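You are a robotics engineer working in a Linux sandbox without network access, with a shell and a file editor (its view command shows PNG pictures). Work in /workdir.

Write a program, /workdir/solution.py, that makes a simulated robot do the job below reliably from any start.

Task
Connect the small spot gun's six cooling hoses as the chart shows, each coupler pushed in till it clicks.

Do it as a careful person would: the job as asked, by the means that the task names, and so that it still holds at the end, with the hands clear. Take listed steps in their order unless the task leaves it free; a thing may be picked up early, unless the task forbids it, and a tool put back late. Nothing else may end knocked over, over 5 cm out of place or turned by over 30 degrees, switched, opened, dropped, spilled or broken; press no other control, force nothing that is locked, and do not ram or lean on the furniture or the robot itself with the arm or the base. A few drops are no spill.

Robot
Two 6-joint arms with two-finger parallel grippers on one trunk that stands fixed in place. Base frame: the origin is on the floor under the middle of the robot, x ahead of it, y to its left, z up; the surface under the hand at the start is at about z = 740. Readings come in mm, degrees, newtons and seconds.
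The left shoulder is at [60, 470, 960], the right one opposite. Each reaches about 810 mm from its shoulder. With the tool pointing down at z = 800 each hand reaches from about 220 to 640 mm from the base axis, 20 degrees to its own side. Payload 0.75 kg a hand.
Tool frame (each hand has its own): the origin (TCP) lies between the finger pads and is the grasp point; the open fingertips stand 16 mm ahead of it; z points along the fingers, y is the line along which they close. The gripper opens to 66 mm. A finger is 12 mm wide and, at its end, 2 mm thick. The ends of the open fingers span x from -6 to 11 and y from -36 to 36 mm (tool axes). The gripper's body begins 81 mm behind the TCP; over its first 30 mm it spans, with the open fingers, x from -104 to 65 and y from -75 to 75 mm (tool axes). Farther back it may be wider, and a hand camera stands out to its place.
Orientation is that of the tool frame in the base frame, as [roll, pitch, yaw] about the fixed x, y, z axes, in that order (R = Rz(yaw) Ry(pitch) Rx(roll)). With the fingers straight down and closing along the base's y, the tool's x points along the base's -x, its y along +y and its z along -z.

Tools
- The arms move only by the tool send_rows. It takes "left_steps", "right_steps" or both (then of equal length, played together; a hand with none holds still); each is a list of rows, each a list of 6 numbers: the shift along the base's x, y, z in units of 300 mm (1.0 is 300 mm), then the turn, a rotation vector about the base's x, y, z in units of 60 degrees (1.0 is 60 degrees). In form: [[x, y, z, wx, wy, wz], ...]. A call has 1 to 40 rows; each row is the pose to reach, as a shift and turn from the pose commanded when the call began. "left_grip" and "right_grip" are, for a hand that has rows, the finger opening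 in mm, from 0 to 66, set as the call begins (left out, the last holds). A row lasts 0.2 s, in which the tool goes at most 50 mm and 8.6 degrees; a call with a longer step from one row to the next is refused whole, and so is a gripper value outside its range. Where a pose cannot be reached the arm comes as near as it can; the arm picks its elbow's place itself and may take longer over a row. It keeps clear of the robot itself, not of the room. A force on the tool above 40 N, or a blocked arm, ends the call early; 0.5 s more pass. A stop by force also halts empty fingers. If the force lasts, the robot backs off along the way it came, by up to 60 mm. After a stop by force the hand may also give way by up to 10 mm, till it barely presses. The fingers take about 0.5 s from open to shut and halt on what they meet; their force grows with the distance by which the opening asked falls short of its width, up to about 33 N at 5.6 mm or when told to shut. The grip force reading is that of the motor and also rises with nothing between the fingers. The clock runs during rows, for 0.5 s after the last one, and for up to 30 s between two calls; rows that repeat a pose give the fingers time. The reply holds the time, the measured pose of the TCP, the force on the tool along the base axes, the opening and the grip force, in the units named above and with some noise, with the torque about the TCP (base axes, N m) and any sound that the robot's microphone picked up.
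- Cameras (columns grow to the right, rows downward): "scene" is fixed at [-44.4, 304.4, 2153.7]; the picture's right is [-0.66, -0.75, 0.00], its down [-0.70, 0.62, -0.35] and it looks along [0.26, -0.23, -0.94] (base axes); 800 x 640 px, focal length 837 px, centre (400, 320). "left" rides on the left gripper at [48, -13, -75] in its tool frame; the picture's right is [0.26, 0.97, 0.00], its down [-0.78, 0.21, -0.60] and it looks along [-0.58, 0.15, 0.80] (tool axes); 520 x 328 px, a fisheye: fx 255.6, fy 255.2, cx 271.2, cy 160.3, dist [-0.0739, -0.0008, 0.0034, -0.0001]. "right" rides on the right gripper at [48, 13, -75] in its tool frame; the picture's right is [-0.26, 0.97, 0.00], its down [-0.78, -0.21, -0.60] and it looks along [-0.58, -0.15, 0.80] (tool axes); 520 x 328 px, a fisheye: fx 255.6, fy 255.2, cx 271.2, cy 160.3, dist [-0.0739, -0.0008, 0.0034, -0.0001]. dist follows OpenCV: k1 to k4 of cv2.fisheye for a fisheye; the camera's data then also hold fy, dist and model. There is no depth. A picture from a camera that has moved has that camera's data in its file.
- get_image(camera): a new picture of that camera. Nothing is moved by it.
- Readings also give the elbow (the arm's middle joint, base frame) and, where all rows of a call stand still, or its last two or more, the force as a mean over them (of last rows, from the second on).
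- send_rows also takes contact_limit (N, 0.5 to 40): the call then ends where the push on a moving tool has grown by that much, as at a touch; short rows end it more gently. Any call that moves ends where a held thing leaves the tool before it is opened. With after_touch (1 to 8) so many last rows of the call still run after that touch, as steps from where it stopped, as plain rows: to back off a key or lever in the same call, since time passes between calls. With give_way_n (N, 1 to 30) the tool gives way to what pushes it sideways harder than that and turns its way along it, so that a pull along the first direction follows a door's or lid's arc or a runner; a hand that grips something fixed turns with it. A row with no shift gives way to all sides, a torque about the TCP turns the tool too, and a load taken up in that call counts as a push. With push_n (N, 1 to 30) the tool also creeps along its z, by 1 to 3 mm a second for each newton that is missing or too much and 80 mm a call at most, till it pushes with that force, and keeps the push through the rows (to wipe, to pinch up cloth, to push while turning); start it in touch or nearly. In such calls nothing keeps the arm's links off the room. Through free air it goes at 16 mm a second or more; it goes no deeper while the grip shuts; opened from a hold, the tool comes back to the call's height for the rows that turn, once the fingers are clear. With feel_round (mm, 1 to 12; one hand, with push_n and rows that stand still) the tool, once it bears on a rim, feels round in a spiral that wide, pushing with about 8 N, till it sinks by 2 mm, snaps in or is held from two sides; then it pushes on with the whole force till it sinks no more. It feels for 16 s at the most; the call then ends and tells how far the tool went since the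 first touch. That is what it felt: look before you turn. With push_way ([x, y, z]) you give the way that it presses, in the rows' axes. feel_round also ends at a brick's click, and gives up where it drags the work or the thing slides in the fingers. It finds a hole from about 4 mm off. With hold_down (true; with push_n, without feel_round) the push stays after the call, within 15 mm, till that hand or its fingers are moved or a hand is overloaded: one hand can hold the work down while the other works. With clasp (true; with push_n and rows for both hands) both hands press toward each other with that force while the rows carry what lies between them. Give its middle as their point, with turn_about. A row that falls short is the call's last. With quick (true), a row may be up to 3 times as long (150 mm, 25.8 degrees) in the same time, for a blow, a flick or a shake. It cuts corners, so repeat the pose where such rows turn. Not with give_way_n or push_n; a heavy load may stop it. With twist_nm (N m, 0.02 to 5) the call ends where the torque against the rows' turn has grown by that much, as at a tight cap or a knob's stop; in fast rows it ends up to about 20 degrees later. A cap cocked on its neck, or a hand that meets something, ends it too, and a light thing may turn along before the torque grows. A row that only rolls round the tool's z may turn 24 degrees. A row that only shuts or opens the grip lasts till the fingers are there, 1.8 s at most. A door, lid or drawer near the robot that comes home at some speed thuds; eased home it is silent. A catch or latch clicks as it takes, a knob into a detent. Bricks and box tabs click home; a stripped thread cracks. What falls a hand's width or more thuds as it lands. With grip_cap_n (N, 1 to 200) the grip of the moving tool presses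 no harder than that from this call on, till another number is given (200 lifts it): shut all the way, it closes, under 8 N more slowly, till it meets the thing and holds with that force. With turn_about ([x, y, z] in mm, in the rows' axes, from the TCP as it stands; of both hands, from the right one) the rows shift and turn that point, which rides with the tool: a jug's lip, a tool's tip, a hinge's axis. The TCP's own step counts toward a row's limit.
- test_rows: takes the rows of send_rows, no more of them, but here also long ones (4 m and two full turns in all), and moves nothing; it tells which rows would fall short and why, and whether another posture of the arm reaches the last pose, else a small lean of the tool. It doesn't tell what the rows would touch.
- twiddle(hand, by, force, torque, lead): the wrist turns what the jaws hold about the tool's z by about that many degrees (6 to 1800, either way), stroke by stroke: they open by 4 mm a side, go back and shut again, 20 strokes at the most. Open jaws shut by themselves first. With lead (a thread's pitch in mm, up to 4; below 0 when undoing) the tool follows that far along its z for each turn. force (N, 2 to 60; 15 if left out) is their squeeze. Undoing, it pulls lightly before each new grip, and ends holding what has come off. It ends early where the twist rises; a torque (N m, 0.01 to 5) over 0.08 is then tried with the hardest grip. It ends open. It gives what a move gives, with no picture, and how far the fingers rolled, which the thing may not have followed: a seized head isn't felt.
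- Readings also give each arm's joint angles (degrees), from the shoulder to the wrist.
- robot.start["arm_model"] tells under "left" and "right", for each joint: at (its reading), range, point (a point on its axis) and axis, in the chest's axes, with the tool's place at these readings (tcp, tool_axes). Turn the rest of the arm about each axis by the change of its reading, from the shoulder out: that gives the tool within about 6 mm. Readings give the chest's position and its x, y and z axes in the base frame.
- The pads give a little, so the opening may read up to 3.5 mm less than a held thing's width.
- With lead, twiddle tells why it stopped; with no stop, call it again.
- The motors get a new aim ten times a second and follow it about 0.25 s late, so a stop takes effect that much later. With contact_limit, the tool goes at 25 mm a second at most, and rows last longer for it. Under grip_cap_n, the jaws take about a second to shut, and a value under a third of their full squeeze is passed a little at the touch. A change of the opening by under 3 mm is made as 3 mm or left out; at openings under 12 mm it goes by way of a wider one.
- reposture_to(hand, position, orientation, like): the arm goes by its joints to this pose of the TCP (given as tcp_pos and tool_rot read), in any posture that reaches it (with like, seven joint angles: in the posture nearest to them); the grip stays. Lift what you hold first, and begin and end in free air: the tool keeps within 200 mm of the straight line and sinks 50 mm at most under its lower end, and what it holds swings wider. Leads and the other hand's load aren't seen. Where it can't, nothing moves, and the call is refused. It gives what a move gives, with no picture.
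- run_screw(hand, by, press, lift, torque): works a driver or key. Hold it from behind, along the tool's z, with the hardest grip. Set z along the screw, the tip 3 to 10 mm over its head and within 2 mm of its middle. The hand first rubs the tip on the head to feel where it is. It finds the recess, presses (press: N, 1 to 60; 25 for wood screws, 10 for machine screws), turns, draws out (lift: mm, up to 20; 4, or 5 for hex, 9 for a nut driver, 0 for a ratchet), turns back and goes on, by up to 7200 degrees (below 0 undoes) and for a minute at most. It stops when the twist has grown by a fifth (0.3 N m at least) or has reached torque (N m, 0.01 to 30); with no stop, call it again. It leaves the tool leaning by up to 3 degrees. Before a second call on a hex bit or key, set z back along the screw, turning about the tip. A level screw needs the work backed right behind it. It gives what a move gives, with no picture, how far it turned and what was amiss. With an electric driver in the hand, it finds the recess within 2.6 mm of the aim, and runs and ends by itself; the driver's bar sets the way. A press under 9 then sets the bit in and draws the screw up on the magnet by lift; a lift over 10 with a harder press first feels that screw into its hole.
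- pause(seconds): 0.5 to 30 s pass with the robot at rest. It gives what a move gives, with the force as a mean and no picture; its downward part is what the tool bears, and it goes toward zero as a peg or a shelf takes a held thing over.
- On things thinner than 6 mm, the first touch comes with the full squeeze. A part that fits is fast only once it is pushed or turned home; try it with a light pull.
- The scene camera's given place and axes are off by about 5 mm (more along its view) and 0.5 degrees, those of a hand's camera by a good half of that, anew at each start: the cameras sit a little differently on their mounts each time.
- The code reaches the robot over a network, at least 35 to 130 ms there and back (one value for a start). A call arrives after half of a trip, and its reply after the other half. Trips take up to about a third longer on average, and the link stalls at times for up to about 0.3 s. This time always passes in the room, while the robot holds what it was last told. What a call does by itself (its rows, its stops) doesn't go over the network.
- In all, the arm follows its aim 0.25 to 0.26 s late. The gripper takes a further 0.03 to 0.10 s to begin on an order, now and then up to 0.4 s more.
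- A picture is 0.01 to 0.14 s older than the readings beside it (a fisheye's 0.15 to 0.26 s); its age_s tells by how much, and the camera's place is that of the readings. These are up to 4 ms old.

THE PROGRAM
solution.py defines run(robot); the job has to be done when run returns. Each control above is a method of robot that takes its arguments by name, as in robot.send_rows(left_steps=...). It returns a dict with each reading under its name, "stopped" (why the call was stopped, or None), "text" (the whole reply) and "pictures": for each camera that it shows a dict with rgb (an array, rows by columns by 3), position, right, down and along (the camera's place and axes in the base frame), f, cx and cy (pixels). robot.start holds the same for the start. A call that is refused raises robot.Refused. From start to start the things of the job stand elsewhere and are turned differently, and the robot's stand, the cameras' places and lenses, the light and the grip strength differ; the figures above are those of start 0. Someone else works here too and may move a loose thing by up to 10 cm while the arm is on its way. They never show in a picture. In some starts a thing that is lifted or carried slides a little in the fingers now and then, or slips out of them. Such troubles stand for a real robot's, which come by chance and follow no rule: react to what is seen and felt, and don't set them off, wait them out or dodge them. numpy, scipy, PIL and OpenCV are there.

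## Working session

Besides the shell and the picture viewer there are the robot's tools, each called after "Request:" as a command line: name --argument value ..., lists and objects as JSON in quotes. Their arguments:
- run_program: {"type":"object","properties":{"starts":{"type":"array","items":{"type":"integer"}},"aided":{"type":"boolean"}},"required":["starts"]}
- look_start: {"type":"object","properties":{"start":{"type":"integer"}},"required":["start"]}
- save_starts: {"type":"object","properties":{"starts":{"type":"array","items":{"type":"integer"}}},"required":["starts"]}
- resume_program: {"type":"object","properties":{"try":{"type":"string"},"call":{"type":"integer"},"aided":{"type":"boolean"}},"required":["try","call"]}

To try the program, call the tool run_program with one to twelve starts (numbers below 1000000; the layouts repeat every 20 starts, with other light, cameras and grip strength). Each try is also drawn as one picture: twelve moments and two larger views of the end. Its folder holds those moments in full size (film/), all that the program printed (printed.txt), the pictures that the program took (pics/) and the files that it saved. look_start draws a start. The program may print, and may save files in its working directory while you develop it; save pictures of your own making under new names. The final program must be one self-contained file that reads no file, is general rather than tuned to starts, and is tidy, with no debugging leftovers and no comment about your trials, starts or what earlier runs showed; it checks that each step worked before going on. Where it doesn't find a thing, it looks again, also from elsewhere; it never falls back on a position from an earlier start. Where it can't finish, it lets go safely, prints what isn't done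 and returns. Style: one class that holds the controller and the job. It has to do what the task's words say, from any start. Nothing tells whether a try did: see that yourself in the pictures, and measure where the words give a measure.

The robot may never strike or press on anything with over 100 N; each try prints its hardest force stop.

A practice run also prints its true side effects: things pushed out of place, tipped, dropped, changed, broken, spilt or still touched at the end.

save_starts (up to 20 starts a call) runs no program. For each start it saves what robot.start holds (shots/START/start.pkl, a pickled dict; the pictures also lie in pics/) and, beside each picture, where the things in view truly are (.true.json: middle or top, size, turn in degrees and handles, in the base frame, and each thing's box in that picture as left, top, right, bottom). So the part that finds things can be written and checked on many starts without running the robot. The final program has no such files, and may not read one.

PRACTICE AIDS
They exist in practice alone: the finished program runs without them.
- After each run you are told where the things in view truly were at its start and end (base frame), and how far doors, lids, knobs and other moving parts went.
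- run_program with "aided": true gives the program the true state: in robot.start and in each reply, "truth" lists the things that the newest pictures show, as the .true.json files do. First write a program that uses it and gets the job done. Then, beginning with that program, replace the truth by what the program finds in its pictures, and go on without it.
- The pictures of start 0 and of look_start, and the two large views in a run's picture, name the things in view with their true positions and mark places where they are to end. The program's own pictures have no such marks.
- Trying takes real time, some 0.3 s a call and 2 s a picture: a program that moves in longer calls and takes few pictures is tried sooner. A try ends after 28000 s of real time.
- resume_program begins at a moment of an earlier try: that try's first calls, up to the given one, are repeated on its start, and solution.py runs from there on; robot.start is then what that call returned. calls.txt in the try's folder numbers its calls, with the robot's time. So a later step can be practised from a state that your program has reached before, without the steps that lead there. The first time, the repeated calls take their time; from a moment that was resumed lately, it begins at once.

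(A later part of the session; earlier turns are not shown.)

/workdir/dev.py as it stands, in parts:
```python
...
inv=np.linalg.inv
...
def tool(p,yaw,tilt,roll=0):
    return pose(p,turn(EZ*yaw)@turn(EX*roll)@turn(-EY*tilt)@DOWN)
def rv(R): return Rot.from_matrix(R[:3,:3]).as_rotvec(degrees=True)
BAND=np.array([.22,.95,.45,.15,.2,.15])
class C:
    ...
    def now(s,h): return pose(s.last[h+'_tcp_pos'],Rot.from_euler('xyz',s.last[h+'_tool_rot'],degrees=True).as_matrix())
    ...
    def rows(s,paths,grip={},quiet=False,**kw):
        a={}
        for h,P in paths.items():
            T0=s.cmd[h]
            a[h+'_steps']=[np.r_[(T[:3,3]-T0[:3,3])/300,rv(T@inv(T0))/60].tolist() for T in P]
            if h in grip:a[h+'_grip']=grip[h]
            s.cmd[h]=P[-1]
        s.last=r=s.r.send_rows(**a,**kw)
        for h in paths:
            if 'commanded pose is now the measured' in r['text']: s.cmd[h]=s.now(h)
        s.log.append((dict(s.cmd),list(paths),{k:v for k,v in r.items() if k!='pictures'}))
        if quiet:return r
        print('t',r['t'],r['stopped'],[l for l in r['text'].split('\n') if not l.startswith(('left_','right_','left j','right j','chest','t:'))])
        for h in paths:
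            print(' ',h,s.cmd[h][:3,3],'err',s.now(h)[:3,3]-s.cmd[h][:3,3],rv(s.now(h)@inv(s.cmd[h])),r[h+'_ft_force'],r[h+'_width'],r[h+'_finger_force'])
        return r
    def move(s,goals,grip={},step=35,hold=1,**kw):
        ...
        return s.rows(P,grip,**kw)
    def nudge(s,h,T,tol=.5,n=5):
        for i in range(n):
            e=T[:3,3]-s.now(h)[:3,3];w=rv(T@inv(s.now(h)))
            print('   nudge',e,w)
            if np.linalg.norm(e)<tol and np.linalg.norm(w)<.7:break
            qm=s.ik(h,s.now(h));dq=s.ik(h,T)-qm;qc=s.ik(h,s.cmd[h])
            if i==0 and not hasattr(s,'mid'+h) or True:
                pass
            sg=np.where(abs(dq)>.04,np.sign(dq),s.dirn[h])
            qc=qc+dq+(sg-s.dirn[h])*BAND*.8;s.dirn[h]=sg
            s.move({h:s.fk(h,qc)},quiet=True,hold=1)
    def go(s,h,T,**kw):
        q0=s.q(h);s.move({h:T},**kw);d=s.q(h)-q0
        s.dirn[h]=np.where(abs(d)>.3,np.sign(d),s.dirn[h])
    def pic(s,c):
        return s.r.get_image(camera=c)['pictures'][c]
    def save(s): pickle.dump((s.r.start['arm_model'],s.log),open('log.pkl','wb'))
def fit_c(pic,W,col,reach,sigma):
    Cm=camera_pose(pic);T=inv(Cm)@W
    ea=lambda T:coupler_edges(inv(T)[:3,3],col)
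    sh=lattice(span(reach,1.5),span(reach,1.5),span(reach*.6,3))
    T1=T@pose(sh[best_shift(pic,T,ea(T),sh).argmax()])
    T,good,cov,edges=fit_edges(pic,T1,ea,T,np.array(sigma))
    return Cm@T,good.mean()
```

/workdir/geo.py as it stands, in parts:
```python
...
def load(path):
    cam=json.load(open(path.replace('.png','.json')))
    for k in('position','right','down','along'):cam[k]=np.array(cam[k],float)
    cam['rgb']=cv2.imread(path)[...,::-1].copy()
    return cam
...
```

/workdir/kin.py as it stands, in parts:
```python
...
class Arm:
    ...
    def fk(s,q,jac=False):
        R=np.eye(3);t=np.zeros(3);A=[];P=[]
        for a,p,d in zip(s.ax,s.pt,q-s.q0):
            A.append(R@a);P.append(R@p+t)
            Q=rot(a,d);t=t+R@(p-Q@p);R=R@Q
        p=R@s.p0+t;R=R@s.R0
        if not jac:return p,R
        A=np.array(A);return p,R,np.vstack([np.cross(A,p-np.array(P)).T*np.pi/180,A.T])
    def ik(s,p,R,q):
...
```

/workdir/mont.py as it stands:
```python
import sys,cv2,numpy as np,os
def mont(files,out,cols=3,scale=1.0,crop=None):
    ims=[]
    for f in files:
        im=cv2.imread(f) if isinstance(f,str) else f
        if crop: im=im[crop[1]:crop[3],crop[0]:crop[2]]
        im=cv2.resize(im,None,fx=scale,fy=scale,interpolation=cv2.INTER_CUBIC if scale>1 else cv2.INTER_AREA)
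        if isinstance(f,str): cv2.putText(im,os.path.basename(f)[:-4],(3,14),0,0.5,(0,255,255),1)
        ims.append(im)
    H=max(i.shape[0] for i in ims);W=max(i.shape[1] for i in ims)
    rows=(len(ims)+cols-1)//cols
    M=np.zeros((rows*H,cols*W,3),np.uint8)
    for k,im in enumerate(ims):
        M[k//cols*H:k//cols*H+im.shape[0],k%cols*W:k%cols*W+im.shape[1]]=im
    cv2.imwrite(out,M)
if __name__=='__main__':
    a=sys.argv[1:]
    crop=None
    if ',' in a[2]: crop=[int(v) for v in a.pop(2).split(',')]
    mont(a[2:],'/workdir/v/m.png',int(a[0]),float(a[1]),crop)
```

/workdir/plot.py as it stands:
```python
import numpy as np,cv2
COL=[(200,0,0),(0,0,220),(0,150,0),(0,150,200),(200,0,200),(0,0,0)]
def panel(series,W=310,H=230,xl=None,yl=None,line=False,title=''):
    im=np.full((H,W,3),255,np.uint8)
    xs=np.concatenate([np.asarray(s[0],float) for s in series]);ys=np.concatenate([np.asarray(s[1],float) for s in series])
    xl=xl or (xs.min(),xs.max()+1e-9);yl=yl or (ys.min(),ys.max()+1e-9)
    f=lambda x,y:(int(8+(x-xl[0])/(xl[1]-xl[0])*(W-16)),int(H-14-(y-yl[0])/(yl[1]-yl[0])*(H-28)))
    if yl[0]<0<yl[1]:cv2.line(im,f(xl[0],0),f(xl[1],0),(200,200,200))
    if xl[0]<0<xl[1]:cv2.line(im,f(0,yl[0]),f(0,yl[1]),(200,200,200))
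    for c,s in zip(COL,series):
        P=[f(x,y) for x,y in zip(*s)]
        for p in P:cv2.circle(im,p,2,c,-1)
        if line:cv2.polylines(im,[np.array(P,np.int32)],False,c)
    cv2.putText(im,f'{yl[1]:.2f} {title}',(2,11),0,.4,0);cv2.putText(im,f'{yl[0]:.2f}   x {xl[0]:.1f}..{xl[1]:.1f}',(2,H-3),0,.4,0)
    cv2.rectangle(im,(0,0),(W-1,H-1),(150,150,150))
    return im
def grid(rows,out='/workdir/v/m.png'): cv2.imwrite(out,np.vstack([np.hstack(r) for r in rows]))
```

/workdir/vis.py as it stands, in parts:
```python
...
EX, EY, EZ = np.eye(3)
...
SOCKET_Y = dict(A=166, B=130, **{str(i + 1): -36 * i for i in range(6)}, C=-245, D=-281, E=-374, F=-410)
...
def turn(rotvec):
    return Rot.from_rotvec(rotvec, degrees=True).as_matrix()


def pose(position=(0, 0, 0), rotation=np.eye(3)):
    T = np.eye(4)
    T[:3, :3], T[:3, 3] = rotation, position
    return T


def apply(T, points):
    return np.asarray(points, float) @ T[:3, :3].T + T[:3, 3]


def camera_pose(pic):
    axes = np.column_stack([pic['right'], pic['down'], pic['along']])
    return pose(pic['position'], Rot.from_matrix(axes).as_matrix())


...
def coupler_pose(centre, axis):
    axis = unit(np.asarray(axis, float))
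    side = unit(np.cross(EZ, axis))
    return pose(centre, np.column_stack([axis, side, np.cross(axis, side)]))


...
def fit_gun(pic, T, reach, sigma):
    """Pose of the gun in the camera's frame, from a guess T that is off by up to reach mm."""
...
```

Request:
resume_program --try "006_start0" --call 18

```text
start 0: the program ran to its end; ended at 53 s after 42 calls; force stops 1, the hardest at 40 N; side effects: none; picture: runs/007_start0/film.png
truly, at the start (base frame, mm): blue cooling hose middle [222.0, -67.0, 745.0]; blue hose coupler middle [222.0, 183.0, 748.0], turned 0.0 degrees; blue hose coupler middle [221.0, -317.0, 748.0], turned 0.0 degrees; blue cooling hose middle [270.0, 31.0, 745.0]; blue hose coupler middle [269.0, 281.0, 748.0], turned 0.0 degrees; blue hose coupler middle [271.0, -220.0, 748.0], turned 0.0 degrees; blue cooling hose middle [326.0, -33.0, 745.0]; blue hose coupler middle [322.0, 217.0, 748.0], turned 1.0 degrees; blue hose coupler middle [330.0, -283.0, 748.0], turned 1.0 degrees; red cooling hose middle [348.0, 70.0, 745.0]; red hose coupler middle [349.0, 320.0, 748.0], turned 0.0 degrees; red hose coupler middle [348.0, -180.0, 748.0], turned 0.0 degrees; red cooling hose middle [399.0, -112.0, 747.0]; red hose coupler middle [468.0, 127.0, 749.0], turned -110.0 degrees; red hose coupler middle [356.0, -358.0, 748.0], turned -7.0 degrees; red cooling hose middle [429.0, 132.0, 745.0]
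truly, at the end (base frame, mm): blue cooling hose middle [222.0, -67.0, 745.0]; blue hose coupler middle [222.0, 183.0, 748.0], turned 0.0 degrees; blue hose coupler middle [221.0, -317.0, 748.0], turned 0.0 degrees; blue cooling hose middle [270.0, 31.0, 745.0]; blue hose coupler middle [269.0, 281.0, 748.0], turned 0.0 degrees; blue hose coupler middle [271.0, -220.0, 748.0], turned 0.0 degrees; blue cooling hose middle [324.0, -33.0, 745.0]; blue hose coupler middle [322.0, 217.0, 749.0], turned -1.0 degrees; blue hose coupler middle [330.0, -283.0, 748.0], turned 1.0 degrees; red cooling hose middle [349.0, 58.0, 750.0]; red hose coupler middle [464.0, 255.0, 749.0], turned -68.0 degrees; red hose coupler middle [349.0, -182.0, 749.0], turned -174.0 degrees; red cooling hose middle [399.0, -112.0, 747.0]; red hose coupler middle [468.0, 127.0, 749.0], turned -111.0 degrees; red hose coupler middle [356.0, -358.0, 748.0], turned -8.0 degrees; red cooling hose middle [429.0, 132.0, 745.0]
e commanded pose is now the measured one ['stops so far: 1, the hardest at 40 N', 'stopped in row 2 (left hand): the force on the tool passed its limit at 40 N (the readings are from after the stop); the commanded pose is now the measured one']
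  left [464.7 222.3 804.2] err [0. 0. 0.] [ 0. -0.  0.] [3.2, -4.4, 5.3] 15.5 32.7
       [464.7 222.3 804.2]
t: 43.5
left_tcp_pos: [464.7, 222.3, 804.2]
left_tool_rot: [179.6, 13.9, -177.4]
left_ft_force: [3.2, -4.4, 5.3]
left_torque: [0.28, 0.1, 0.03]
left_width: 15.5
left_finger_force: 32.7
left_joint angles: [35.2, 30.6, 0.0, 98.6, -13.5, 40.8, 47.3]
left_elbow: [227.1, 351.8, 1188.0]
right_tcp_pos: [398.6, 43.8, 831.0]
right_tool_rot: [178.9, 19.3, -120.2]
right_ft_force: [-7.1, -12.7, -2.1]
right_torque: [0.26, -0.11, -0.02]
right_width: 65.9
right_finger_force: 0.0
right_joint angles: [55.8, 48.7, 0.0, 59.5, 3.0, 52.7, -5.6]
right_elbow: [209.0, -251.0, 1113.1]
left joints allow a turn about the tool's z of: [220.0, -120.0]
chest position: [-0.2, 0.0, 960.1]
chest axes: [[1.0, 0.0, 0.0003], [0.0, 1.0, 0.0], [-0.0003, 0.0, 1.0]]
stops so far: 1, the hardest at 40 N
stopped in row 2 (left hand): the force on the tool passed its limit at 40 N (the readings are from after the stop); the commanded pose is now the measured one
  H [ 6.1  1.3 13.6] [-56.3  -0.8  -8.8] 0.62 G [492.1  95.3 797.7] [-0.5  0.7  2.4] 31.0 tip [ 2.  -0.9  4.1] axis [52.3 -0.9 22.7]
t 44.6 None ['stops so far: 1, the hardest at 40 N']
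  left [464.7 222.3 804.2] err [0. 0. 0.] [-0. -0.  0.] [3.6, -3.4, 5.1] 15.5 33.2
t 45.5 None ['stops so far: 1, the hardest at 40 N']
  left [456.7 222.  804.4] err [ 2.   0.4 -3.5] [ 0.  -0.1 -0.1] [8.1, -4.0, -3.3] 15.5 33.5
  H [ 6.3  1.5 13.4] [-56.3  -0.   -8.9] 0.61 G [492.1  95.9 796.7] [-0.3  0.7  2.4] 34.0 tip [-4.2 -0.6  1.6] axis [52.2 -0.1 22.9]
t 46.6 None ['stops so far: 1, the hardest at 40 N']
  left [458.7 222.4 800.9] err [-0.3  0.1 -0.1] [-0.  0. -0.] [1.6, -1.2, -0.3] 15.5 32.4
t 48.0 None ['stops so far: 1, the hardest at 40 N']
  left [458.7 222.4 800.9] err [0.1 0.5 0. ] [ 0.2 -0.2  0. ] [3.2, -2.4, 0.6] 27.5 0.0
t 49.2 None ['stops so far: 1, the hardest at 40 N']
  left [448.7 222.4 860.9] err [ -3.2   1.7 -10.2] [0.9 0.7 0.1] [4.0, -2.2, -8.2] 27.5 0.1
t 53.4 None ['stops so far: 1, the hardest at 40 N']
  left [ 300.  480. 1000.] err [ 2.2 -3.4  1.2] [-0.9  0.3  0.3] [9.3, -0.8, -0.5] 27.5 0.0
  right [ 300. -480. 1000.] err [-1.7  6.1  5. ] [0.3 0.  0.3] [1.3, 0.7, -8.3] 65.9 0.1
```

```bash
cd /workdir/runs/007_start0; head -62 printed.txt | cut -c1-180; cd pics;  python3 /workdir/mont.py 5 2.4 200,60,360,260 $(ls *left.png | tail -n 10)
```

```text
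dict_keys(['stopped', 'text', 't', 'left_tcp_pos', 'left_tool_rot', 'left_ft_force', 'left_torque', 'left_width', 'left_finger_force', 'left_joint angles', 'left_elbow', 'right_tcp
  H [ 1.8  1.9 16.1] [-54.    0.6  18.1] 0.73 G [491.   96.9 798.7] [-0.8  1.   2.3] 88.0 tip [-28.7  -0.1   5.4] axis [56.9 -1.7  2.7]
t 21.3 None []
  left [447.6 223.4 813.4] err [-0.9 -0.   0.4] [-0.4  0.1 -0.4] [-10.8, 7.2, 2.0] 15.5 33.2
   nudge [ 0.9  0.  -0.4] [ 0.4 -0.1  0.4]
   nudge [-0.4  0.9 -0. ] [-0.2  0.   0.1]
   nudge [ 0.3 -0.4  0.8] [-0.2 -0.3 -0.2]
  H [ 2.3  1.8 15.4] [-54.2   0.4  17.6] 0.69 G [490.8  95.5 798.8] [-0.8  1.1  2.4] 80.0 tip [-5.7  2.2 -0.9] axis [57.  -0.5  0.7]
   nudge [ 0.1 -2.5  1.3] [-0.   0.7  0.5]
   nudge [-0.8  0.8 -2.6] [ 0.1  0.1 -0. ]
   nudge [-0.   0.1 -1.1] [ 0.3  0.1 -0.1]
  H [ 2.1  1.9 15.3] [-54.2  -0.1  17.6] 0.66 G [490.7  95.8 798.4] [-0.8  1.1  2.1] 69.0 tip [-6.5 -0.2 -0.2] axis [57.  -0.4  0.1]
   nudge [ 0.6 -0.   0.3] [0.  0.1 0.4]
   nudge [-0.4 -0.   0.3] [-0.3 -0.1 -0. ]
   nudge [-0.3  0.3  0.8] [-0.1 -0.1  0. ]
  H [ 1.8  1.8 16.2] [-54.1   0.   17.9] 0.67 G [490.7  95.6 798.7] [-0.8  1.1  2. ] 76.0 tip [-5.9  1.1 -2.7] axis [57.   0.4 -0.5]
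t 31.4 None []
  left [450.3 222.6 821.6] err [ -1.2   1.9 -10.6] [ 1.1  1.1 -0.2] [0.4, -1.1, -3.3] 15.5 32.8
       [449.1 224.5 811. ]
t 32.4 None []
  left [453.3 222.7 821.6] err [ -3.    2.3 -10. ] [ 1.   1.1 -0.1] [-6.5, 3.5, -2.5] 15.5 33.0
       [450.3 225.  811.6]
t 33.3 None []
  left [456.3 222.8 821.5] err [-0.8  1.5 -6.5] [ 0.4  0.8 -0.1] [-7.7, 4.8, -2.0] 15.5 33.3
       [455.5 224.3 815. ]
  H [ 2.2  1.6 15.4] [-54.2  -0.6  17.6] 0.64 G [491.   95.5 798.6] [-0.8  0.9  2.3] 69.0 tip [1.  1.5 2.3] axis [57.  -0.  -0.1]
t 34.4 None []
  left [459.3 222.9 821.4] err [-3.4  0.6 -5.1] [0.3 1.1 0.1] [-15.2, 9.3, 0.3] 15.5 33.1
       [455.9 223.5 816.3]
t 35.4 None []
  left [462.3 223.  821.4] err [-6.3  0.3 -4.9] [ 0.4  1.3 -0. ] [-20.2, 10.3, 2.0] 15.5 33.0
       [456.  223.3 816.5]
t 36.4 None []
  left [465.3 223.1 821.3] err [-9.  -0.3 -5. ] [0.5 1.7 0. ] [-24.9, 11.4, 5.5] 15.5 32.6
       [456.3 222.8 816.3]
  H [ 2.5  1.8 15. ] [-54.2   0.2  17.6] 0.66 G [490.9  94.9 798.6] [-0.8  0.9  2.3] 70.0 tip [1.3 1.2 3.4] axis [57.   0.8 -1. ]
t 37.4 None []
  left [468.3 223.2 821.3] err [-11.8  -1.   -6.1] [ 0.6  1.9 -0.1] [-27.7, 12.4, 5.1] 15.5 32.9
       [456.5 222.2 815.2]
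t 38.4 None []
  left [471.3 223.3 821.2] err [-14.2  -1.5  -8.1] [ 0.7  2.4 -0. ] [-30.8, 11.6, 4.1] 15.5 32.9
       [457.1 221.8 813.1]
t 39.4 None []
  left [474.3 223.5 821.2] err [-16.2  -2.  -10.8] [ 0.9  2.8 -0.2] [-31.6, 12.4, 2.6] 15.5 33.4
       [458.1 221.5 810.4]
  H [ 2.8  2.1 15.9] [-55.4   1.5  13.1] 0.55 G [490.6  95.1 798.2] [-0.8  0.9  2.1] 68.0 tip [ 2.6  0.8 -1.2] axis [56.9  2.2  2.6]
t 40.5 None []
  left [477.3 223.6 821.1] err [-18.2  -1.6 -12.7] [ 1.1  3.1 -0.2] [-33.8, 12.2, 0.7] 15.5 33.0
       [459.1 222.  808.4]
t 41.4 None []
  left [480.3 223.7 821. ] err [-19.5  -1.7 -14.5] [ 1.2  3.4 -0.3] [-35.8, 12.6, -0.8] 15.5 33.0
       [460.8 222.  806.5]
t 42.4 None []
  left [483.3 223.8 821. ] err [-18.7  -1.6 -16.8] [ 1.3  3.5 -0.3] [-30.8, 9.5, -2.3] 15.5 33.3
       [464.6 222.2 804.2]
  H [ 5.2  1.9 16.3] [-56.7   2.1   5.3] 0.48 G [491.4  95.1 798.2] [-0.6  0.9  2.2] 30.0 tip [ 5.8  1.2 -5. ] axis [56.1  2.3  9.8]
t 43.5 stopped in row 2 (left hand): the force on the tool passed its limit at 40 N (the readings are from after the stop); the commanded pose is now the measured one ['stops so fa
  left [464.7 222.3 804.2] err [0. 0. 0.] [ 0. -0.  0.] [3.2, -4.4, 5.3] 15.5 32.7
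       [464.7 222.3 804.2]
t: 43.5
left_tcp_pos: [464.7, 222.3, 804.2]
left_tool_rot: [179.6, 13.9, -177.4]
```

View /workdir/v/m.png

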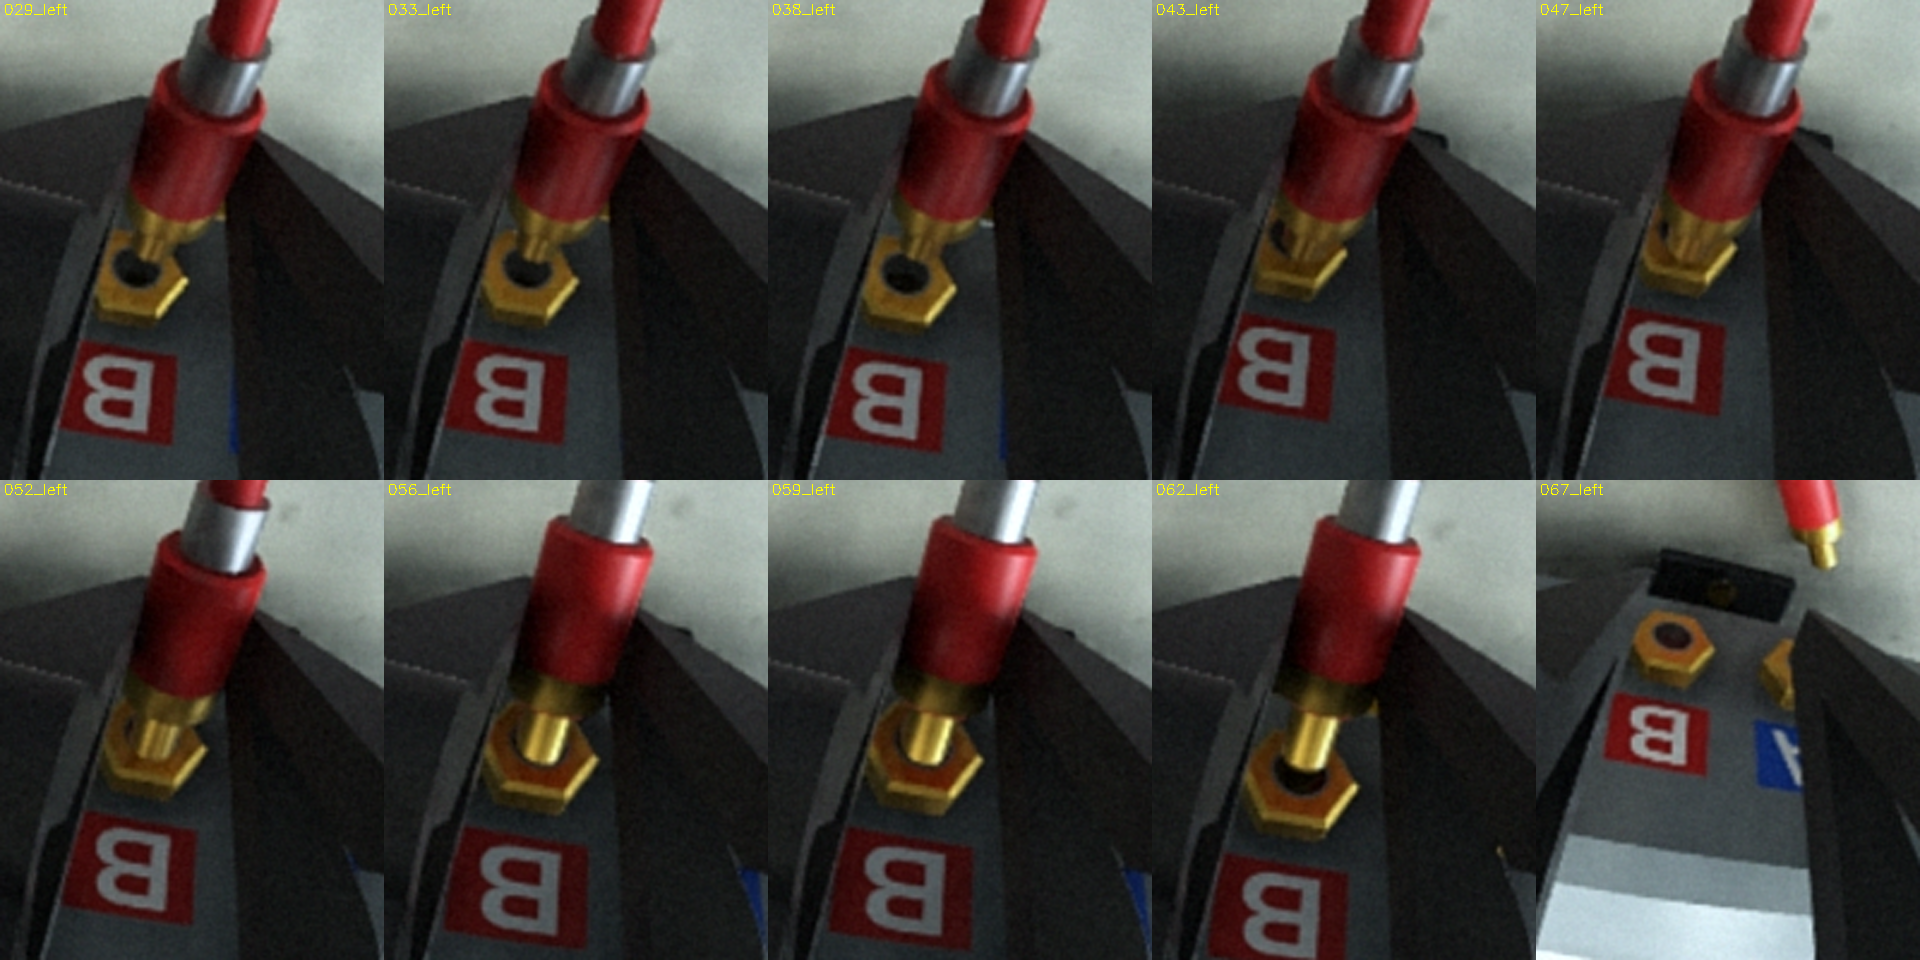

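```bash
cd /workdir; cat > fr2.py <<'E'
import pickle,sys
from kin import *
from plot import *
np.set_printoptions(precision=2,suppress=True,linewidth=200)
m,log=pickle.load(open(sys.argv[1],'rb'))
st={'arm_model':m,'chest position':[0,0,960]}
rows=[]
for k,h in enumerate(('left','right')):
    A=Arm(st,h);Qc=[];Qm=[];T=[];Js=[]
    for cmd,hs,r in log[1:]:
        q=np.array(r[h+'_joint angles'])[[0,1,3,4,5,6]]
        p=np.array(r[h+'_tcp_pos']);R=Rot.from_euler('xyz',r[h+'_tool_rot'],degrees=True).as_matrix()
        Qm.append(A.ik(p,R,q));Qc.append(A.ik(cmd[h][0],cmd[h][1].as_matrix(),q))
        J=A.fk(q,True)[2];Js.append(J)
        T.append(-(J[:3].T*180/np.pi/1000@np.array(r[h+'_ft_force'])+J[3:].T@np.array(r[h+'_torque'])))
    Qc,Qm,T=map(np.array,(Qc,Qm,T));E=Qc-Qm
    rows.append([panel([(E[:,j],T[:,j])]) for j in range(6)])
    rows.append([panel([(np.diff(Qm[:,j]),T[1:,j])],xl=(-3,3)) for j in range(6)])
    res=[]
    for j in range(6):
        a=np.polyfit(T[:,j],E[:,j],1);res.append(E[:,j]-np.polyval(a,T[:,j]));print(j,a,res[-1].std().round(3))
    res=np.array(res).T
    print(np.array([J@e for J,e in zip(Js,res)]).std(0))
grid(rows)
E
python3 fr2.py runs/004_start1/log.pkl
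```

```text
0 [ 0.12 -0.05] 0.195
1 [ 0.19 -0.33] 0.75
2 [ 0.13 -1.07] 0.269
3 [0.21 0.54] 0.334
4 [-0.1  0.6] 0.332
5 [-2.58 -0.44] 0.327
[1.22 2.09 6.55 0.65 0.48 0.28]
0 [0.1  0.24] 0.183
1 [0.32 0.96] 0.631
2 [ 0.13 -0.81] 0.216
3 [-0.21 -0.75] 0.478
4 [-0.11  0.39] 0.309
5 [-2.79  1.22] 0.487
[1.24 1.56 4.58 0.52 0.53 0.24]
```

View /workdir/v/m.png

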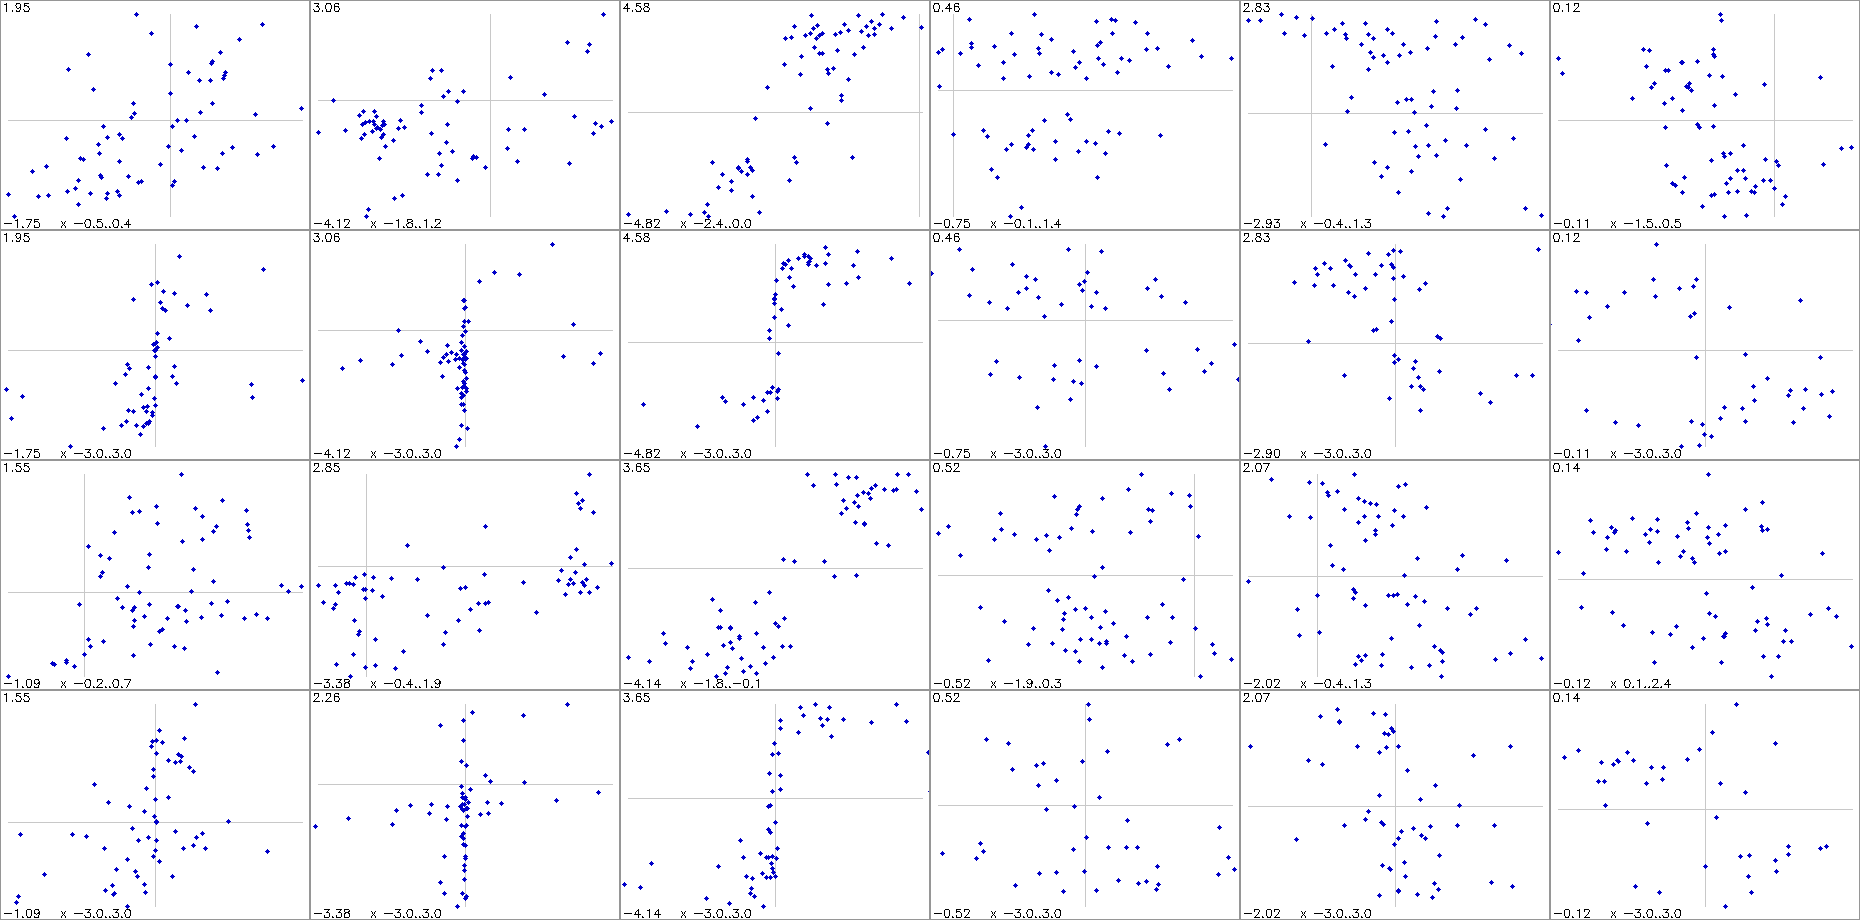

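```bash
cd /workdir; cat > solution.py <<'E'
import sys;sys.path.insert(0,'/workdir')
from dev import *
def run(robot):
    c=C(robot)
    c.move({'left':tool([400,300,950],0,0),'right':tool([400,-300,950],0,0)})
    c.move({'left':tool([430,100,830],0,20),'right':tool([430,-250,830],0,20)})
    q={h:c.ik(h,c.cmd[h]) for h in c.cmd}
    st=np.array([.1,.25,.15,.15,.15,.15])
    for d in [0]*3+[1]*18+[0]*3+[-1]*22+[0]*3+[1]*18:
        for h in q:q[h]=q[h]+d*st
        c.rows({h:[c.fk(h,q[h])]*(1 if h else 2) for h in q},quiet=True)
    c.save()
E
cat > fr3.py <<'E'
import pickle,sys
from kin import *
from plot import *
np.set_printoptions(precision=2,suppress=True,linewidth=200)
m,log=pickle.load(open(sys.argv[1],'rb'))
st={'arm_model':m,'chest position':[0,0,960]}
rows=[]
for k,h in enumerate(('left','right')):
    A=Arm(st,h);Qc=[];Qm=[]
    for cmd,hs,r in log[1:]:
        q=np.array(r[h+'_joint angles'])[[0,1,3,4,5,6]]
        p=np.array(r[h+'_tcp_pos']);R=Rot.from_euler('xyz',r[h+'_tool_rot'],degrees=True).as_matrix()
        Qm.append(A.ik(p,R,q));Qc.append(A.ik(cmd[h][:3,3],cmd[h][:3,:3],q))
    Qc,Qm=map(np.array,(Qc,Qm));n=range(len(Qc))
    rows.append([panel([(n,Qc[:,j]),(n,Qm[:,j])],line=True) for j in range(6)])
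    rows.append([panel([(n,(Qc-Qm)[:,j])],line=True) for j in range(6)])
grid(rows)
E
```

```text
(no output)
```

Request:
run_program --starts '[1]'

```text
start 1: the program ran to its end; ended at 57 s after 69 calls; force stops 0; side effects: none; picture: runs/008_start1/film.png
truly, at the start (base frame, mm): blue cooling hose middle [221.0, -20.0, 745.0]; blue hose coupler middle [229.0, 230.0, 748.0], turned -2.0 degrees; blue hose coupler middle [213.0, -270.0, 748.0], turned -2.0 degrees; blue cooling hose middle [287.0, 53.0, 745.0]; blue hose coupler middle [293.0, 303.0, 748.0], turned -1.0 degrees; blue hose coupler middle [282.0, -197.0, 748.0], turned -1.0 degrees; blue cooling hose middle [302.0, -81.0, 745.0]; blue hose coupler middle [316.0, 168.0, 748.0], turned -3.0 degrees; blue hose coupler middle [288.0, -331.0, 748.0], turned -3.0 degrees; red cooling hose middle [356.0, 68.0, 745.0]; red hose coupler middle [356.0, 318.0, 748.0], turned 0.0 degrees; red hose coupler middle [356.0, -182.0, 748.0], turned 0.0 degrees; red cooling hose middle [398.0, -69.0, 745.0]; red hose coupler middle [388.0, 180.0, 748.0], turned 3.0 degrees; red hose coupler middle [408.0, -319.0, 748.0], turned 3.0 degrees; red cooling hose middle [469.0, 143.0, 745.0]
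truly, at the end (base frame, mm): blue cooling hose middle [221.0, -20.0, 745.0]; blue hose coupler middle [229.0, 230.0, 748.0], turned -2.0 degrees; blue hose coupler middle [213.0, -270.0, 748.0], turned -2.0 degrees; blue cooling hose middle [287.0, 53.0, 745.0]; blue hose coupler middle [293.0, 303.0, 748.0], turned -1.0 degrees; blue hose coupler middle [282.0, -197.0, 748.0], turned -1.0 degrees; blue cooling hose middle [302.0, -81.0, 745.0]; blue hose coupler middle [316.0, 168.0, 748.0], turned -3.0 degrees; blue hose coupler middle [288.0, -331.0, 748.0], turned -3.0 degrees; red cooling hose middle [356.0, 68.0, 745.0]; red hose coupler middle [356.0, 318.0, 748.0], turned 0.0 degrees; red hose coupler middle [356.0, -182.0, 748.0], turned 0.0 degrees; red cooling hose middle [398.0, -69.0, 745.0]; red hose coupler middle [388.0, 180.0, 748.0], turned 2.0 degrees; red hose coupler middle [408.0, -319.0, 748.0], turned 2.0 degrees; red cooling hose middle [469.0, 143.0, 745.0]
t 2.2 None []
  left [400. 300. 950.] err [ 0.3 -0.3  1.8] [-0.1  0.2 -0.2] [6.5, -4.2, 3.8] 66.0 0.0
  right [ 400. -300.  950.] err [ 0.8 -2.6 -5.7] [ 0.   1.  -0.1] [12.9, 5.4, 0.3] 66.0 0.0
t 4.3 None []
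  left [430. 100. 830.] err [-1.6  7.1 -1.2] [ 0.1  0.1 -0.3] [-7.6, 11.7, 2.7] 66.0 0.1
  right [ 430. -250.  830.] err [ 0.  -1.6  9.8] [ 0.9 -0.4  0.2] [2.0, 1.0, 5.2] 66.0 0.0
```

```bash
cd /workdir; python3 fr3.py $(ls -d runs/* | tail -1)/log.pkl
```

```text
(no output)
```

View /workdir/v/m.png

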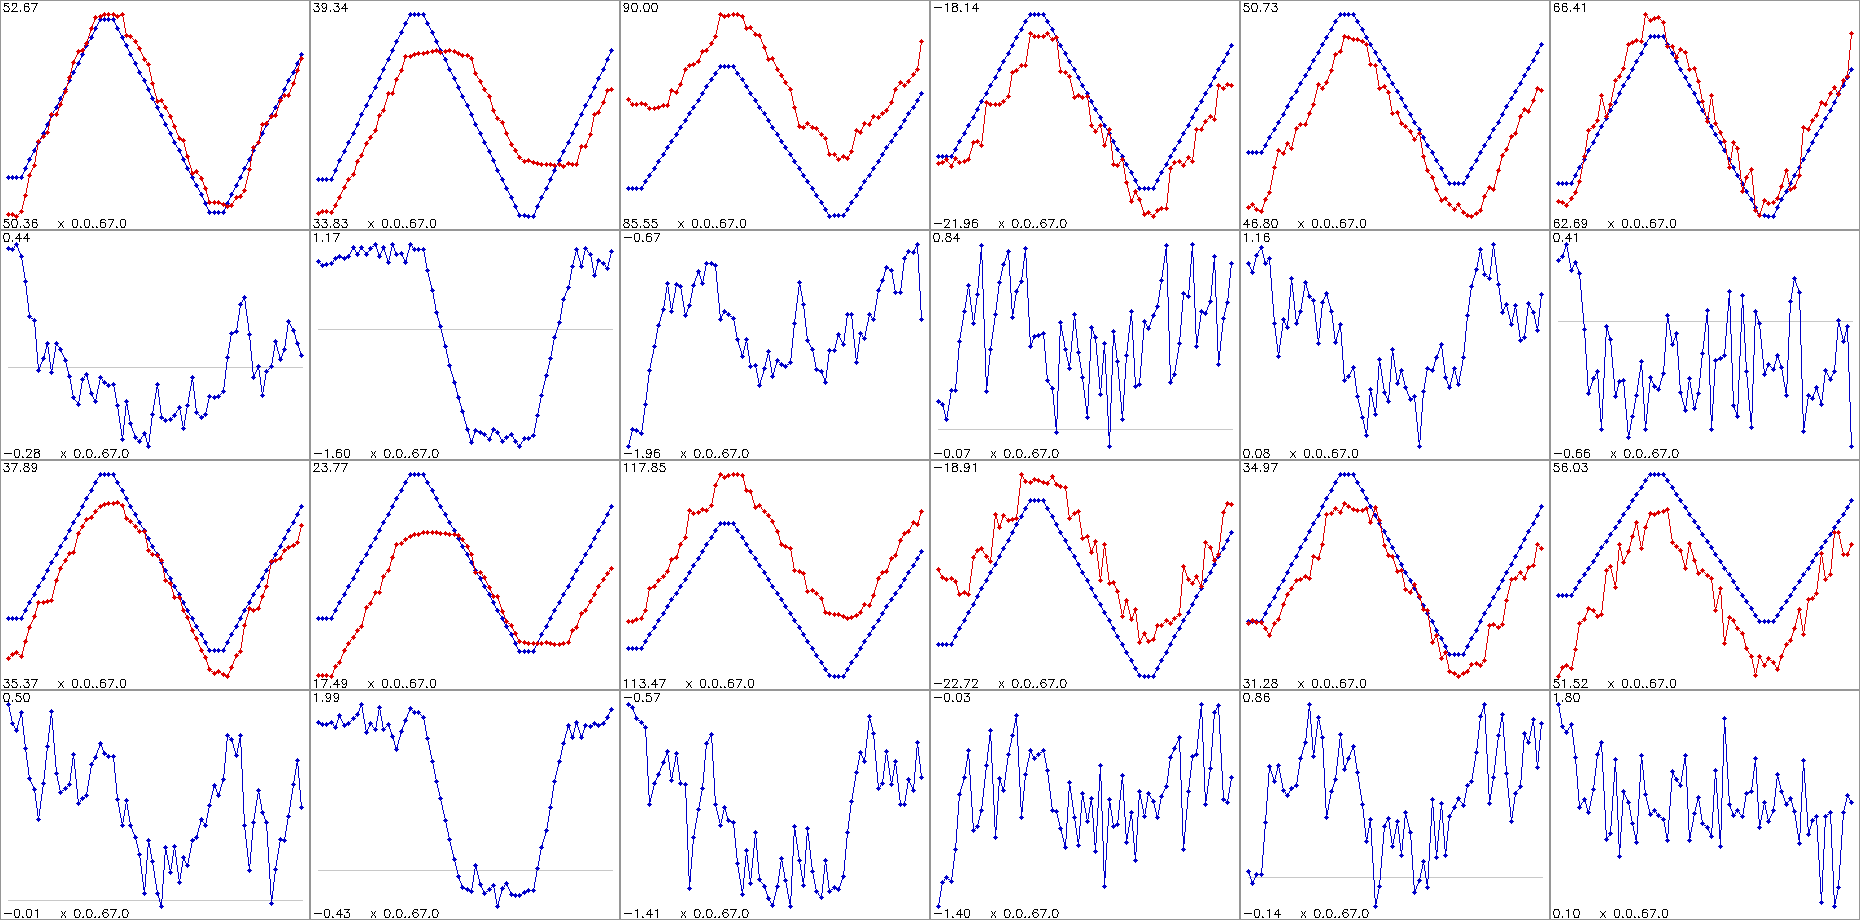

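```bash
cd /workdir; cat > solution.py <<'E'
import sys;sys.path.insert(0,'/workdir')
from dev import *
def run(robot):
    c=C(robot);h='left';tilt=20
    H=inv(c.now(h))@coupler_pose(apply(c.now(h),[1.8,1.8,16.1]),c.now(h)[:3,:3]@[-54.3,.2,17.4])
    G=pose([488,92,799],turn(np.array([-.8,.8,2.3])))
    def look(reach):
        nonlocal H,G
        pic=c.pic(h);Cm=camera_pose(pic)
        W,g=fit_c(pic,c.now(h)@H,'red',2,[10,10,10,.01,10,6]);H=inv(c.now(h))@W
        T,good,cov,edges=fit_gun(pic,inv(Cm)@G,reach,np.array([5,5,5,1,1,1]));G=Cm@T
        S=G@pose(EY*SOCKET_Y['B']);rel=inv(S)@W
        print('  H',H[:3,3],H[:3,0]*57,round(g,2),'G',G[:3,3],rv(G),good.sum().round(),'tip',apply(rel,[29,0,0]),'axis',rel[:3,0]*57)
        return S,W
    S,W=look(9)
    w=np.cross(W[:3,0],S[:3,0])*57.3
    W2=pose(apply(S,[-33,0,0]),turn(w)@W[:3,:3])
    c.go(h,W2@inv(H));c.nudge(h,W2@inv(H),n=1)
    S,W=look(3)
    r=c.rows({h:[c.cmd[h]]*10},push_n=18,push_way=S[:3,0].tolist(),feel_round=3)
    print(c.now(h)[:3,3]);look(5);look(2)
    c.save()
E
```

```text
(no output)
```

Request:
resume_program --try "006_start0" --call 18

```text
start 0: the program ran to its end; ended at 39 s after 7 calls; force stops 1, the hardest at 40 N; side effects: gh red hose a is still touched; picture: runs/009_start0/film.png
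truly, at the start (base frame, mm): blue cooling hose middle [222.0, -67.0, 745.0]; blue hose coupler middle [222.0, 183.0, 748.0], turned 0.0 degrees; blue hose coupler middle [221.0, -317.0, 748.0], turned 0.0 degrees; blue cooling hose middle [270.0, 31.0, 745.0]; blue hose coupler middle [269.0, 281.0, 748.0], turned 0.0 degrees; blue hose coupler middle [271.0, -220.0, 748.0], turned 0.0 degrees; blue cooling hose middle [326.0, -33.0, 745.0]; blue hose coupler middle [322.0, 217.0, 748.0], turned 1.0 degrees; blue hose coupler middle [330.0, -283.0, 748.0], turned 1.0 degrees; red cooling hose middle [348.0, 70.0, 745.0]; red hose coupler middle [349.0, 320.0, 748.0], turned 0.0 degrees; red hose coupler middle [348.0, -180.0, 748.0], turned 0.0 degrees; red cooling hose middle [399.0, -112.0, 747.0]; red hose coupler middle [468.0, 127.0, 749.0], turned -110.0 degrees; red hose coupler middle [356.0, -358.0, 748.0], turned -7.0 degrees; red cooling hose middle [429.0, 132.0, 745.0]
truly, at the end (base frame, mm): blue cooling hose middle [222.0, -67.0, 745.0]; blue hose coupler middle [222.0, 183.0, 748.0], turned 0.0 degrees; blue hose coupler middle [221.0, -317.0, 748.0], turned 0.0 degrees; blue cooling hose middle [270.0, 31.0, 745.0]; blue hose coupler middle [269.0, 281.0, 748.0], turned 0.0 degrees; blue hose coupler middle [271.0, -220.0, 748.0], turned 0.0 degrees; blue cooling hose middle [324.0, -33.0, 745.0]; blue hose coupler middle [322.0, 217.0, 748.0], turned 1.0 degrees; blue hose coupler middle [330.0, -283.0, 748.0], turned 1.0 degrees; red cooling hose middle [349.0, 57.0, 764.0]; red hose coupler middle [472.0, 219.0, 802.0], turned -62.0 degrees; red hose coupler middle [348.0, -182.0, 749.0], turned -174.0 degrees; red cooling hose middle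 [399.0, -112.0, 747.0]; red hose coupler middle [468.0, 127.0, 749.0], turned -110.0 degrees; red cooling hose middle [429.0, 132.0, 745.0]; red hose coupler middle [422.0, 381.0, 748.0], turned -2.0 degrees
  H [ 2.1  1.8 15.6] [-54.3   0.2  17.5] 0.75 G [491.1  96.9 798.6] [-0.8  1.   2.4] 95.0 tip [-29.1  -0.4   6. ] axis [56.9 -2.3  3.3]
t 21.4 None []
  left [450.2 223.5 813. ] err [-0.5 -0.4  0.7] [-0.2 -0.2 -0.3] [-10.9, 7.3, 2.0] 15.5 33.2
   nudge [ 0.5  0.4 -0.7] [0.2 0.2 0.3]
  H [ 2.4  1.9 15.1] [-54.1   0.3  17.8] 0.68 G [490.6  95.5 798.6] [-0.7  1.   2.3] 71.0 tip [-4.5  1.   0.3] axis [57.   0.2 -0.6]
t 38.9 stopped in row 10 (left hand): the force on the tool passed its limit at 40 N (the readings are from after the stop); the commanded pose is now the measured one ['the left tool went since the first touch: [10.5, -0.2, -1.9]', 'heard: snap', 'stops so far: 1, the hardest at 40 N', 'stopped in row 10 (left hand): the force on the tool passed its limit at 40 N (the readings are from after the stop); the commanded pose is now the measured one']
  left [472.1 221.6 811.1] err [0. 0. 0.] [-0.  0.  0.] [4.8, -4.0, 5.2] 15.5 33.2
[472.1 221.6 811.1]
  H [ 3.2  2.  15.3] [-55.9  -1.2  11.2] 0.61 G [491.1  94.7 798.2] [-0.7  1.   2.3] 29.0 tip [15.5 -0.5  0.3] axis [56.9 -0.6  3.2]
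  H [ 3.   1.9 15.5] [-56.   -1.5  10.4] 0.58 G [490.9  94.6 798.7] [-0.9  0.9  2.3] 28.0 tip [15.9 -0.6  0.4] axis [56.9 -1.   3.9]
```

```bash
cd /workdir; python3 - <<'E'
s=open('dev.py').read()
s=s.replace("BAND=np.array([.22,.95,.45,.15,.2,.15])","BAND=np.array([.14,1.0,.33,.1,.22,.1])")
s=s.replace("""            s.cmd[h]=P[-1]
""","""            qc=s.ik(h,T0)
            for T in P:
                qn=s.arm[h].ik(T[:3,3],T[:3,:3],qc);s.dirn[h]=np.clip(s.dirn[h]+(qn-qc)/BAND,-1,1);qc=qn
            s.cmd[h]=P[-1]
""")
a=s.index("    def nudge");b=s.index("    def pic(")
s=s[:a]+'''    def step(s,h,T,gain=1,**kw):
        dq=(s.ik(h,T)-s.ik(h,s.now(h)))*gain
        slack=(np.sign(dq)-s.dirn[h])*BAND*np.clip(abs(dq)/.1,0,1)
        return s.move({h:s.fk(h,s.ik(h,s.cmd[h])+dq+slack)},quiet=True,**kw)
    def nudge(s,h,T,tol=.5,n=5):
        for i in range(n): s.step(h,T)
    def go(s,h,T,**kw): s.move({h:T},**kw)
'''+s[b:]
open('dev.py','w').write(s)
E
cat > solution.py <<'E'
import sys;sys.path.insert(0,'/workdir')
from dev import *
def run(robot):
    c=C(robot);h='left';tilt=20
    H=inv(c.now(h))@coupler_pose(apply(c.now(h),[1.8,1.8,16.1]),c.now(h)[:3,:3]@[-54.3,.2,17.4])
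    G=pose([488,92,799],turn(np.array([-.8,.8,2.3])))
    def look(reach,keep=False):
        nonlocal H,G
        pic=c.pic(h);Cm=camera_pose(pic)
        W,g=fit_c(pic,c.now(h)@H,'red',2,[10,10,10,.01,10,6]);H1=inv(c.now(h))@W
        T,good,cov,edges=fit_gun(pic,inv(Cm)@G,reach,np.array([5,5,5,1,1,1]));G1=Cm@T
        S=G1@pose(EY*SOCKET_Y['B']);rel=inv(S)@W
        print('  H',H1[:3,3],H1[:3,0]*57,round(g,2),'G',G1[:3,3],rv(G1),good.sum().round(),'tip',apply(rel,[29,0,0]),'axis',rel[:3,0]*57)
        if not keep:H,G=H1,G1
        return S,W
    S,W=look(9)
    def goal(x,y,z):
        W=c.now(h)@H;w=np.cross(W[:3,0],S[:3,0])*57.3
        return pose(apply(S,[x-29,y,z]),turn(w)@W[:3,:3])@inv(H)
    def show():
        rel=inv(S)@c.now(h)@H;r=c.last
        print('tip',apply(rel,[29,0,0]),'ax',rel[1:3,0]*57,'F',r[h+'_ft_force'],'e',np.array2string(c.ik(h,c.cmd[h])-c.ik(h,c.now(h)),precision=2),r['stopped'] or '',[l for l in r['text'].split('\n') if 'heard' in l] or '')
    c.step(h,goal(-14,0,0));show();c.step(h,goal(-10,0,0));show()
    S,W=look(3);T0=goal(0,0,0)
    for y,z in((2.5,0),(-2.5,0),(0,2.5),(0,-2.5),(1.5,0),(-1.5,0),(0,1.5),(0,-1.5),(0,0)):
        print('---',y,z)
        at=lambda x:pose(S[:3,:3]@[x,y,z])@T0
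        for x in(-12,-7,-4,-1,2,5):
            c.step(h,at(x),gain=1 if x<-5 else .85)
            if x>-5:show()
        look(2,True)
    x0=5
    for i in range(14):
        x0=apply(inv(S)@c.now(h)@H,[29,0,0])[0]
        r=c.step(h,at(x0+3),gain=.8);show()
        if r['stopped'] or 'heard' in r['text']:break
    look(2)
    c.save()
E
```

```text
(no output)
```

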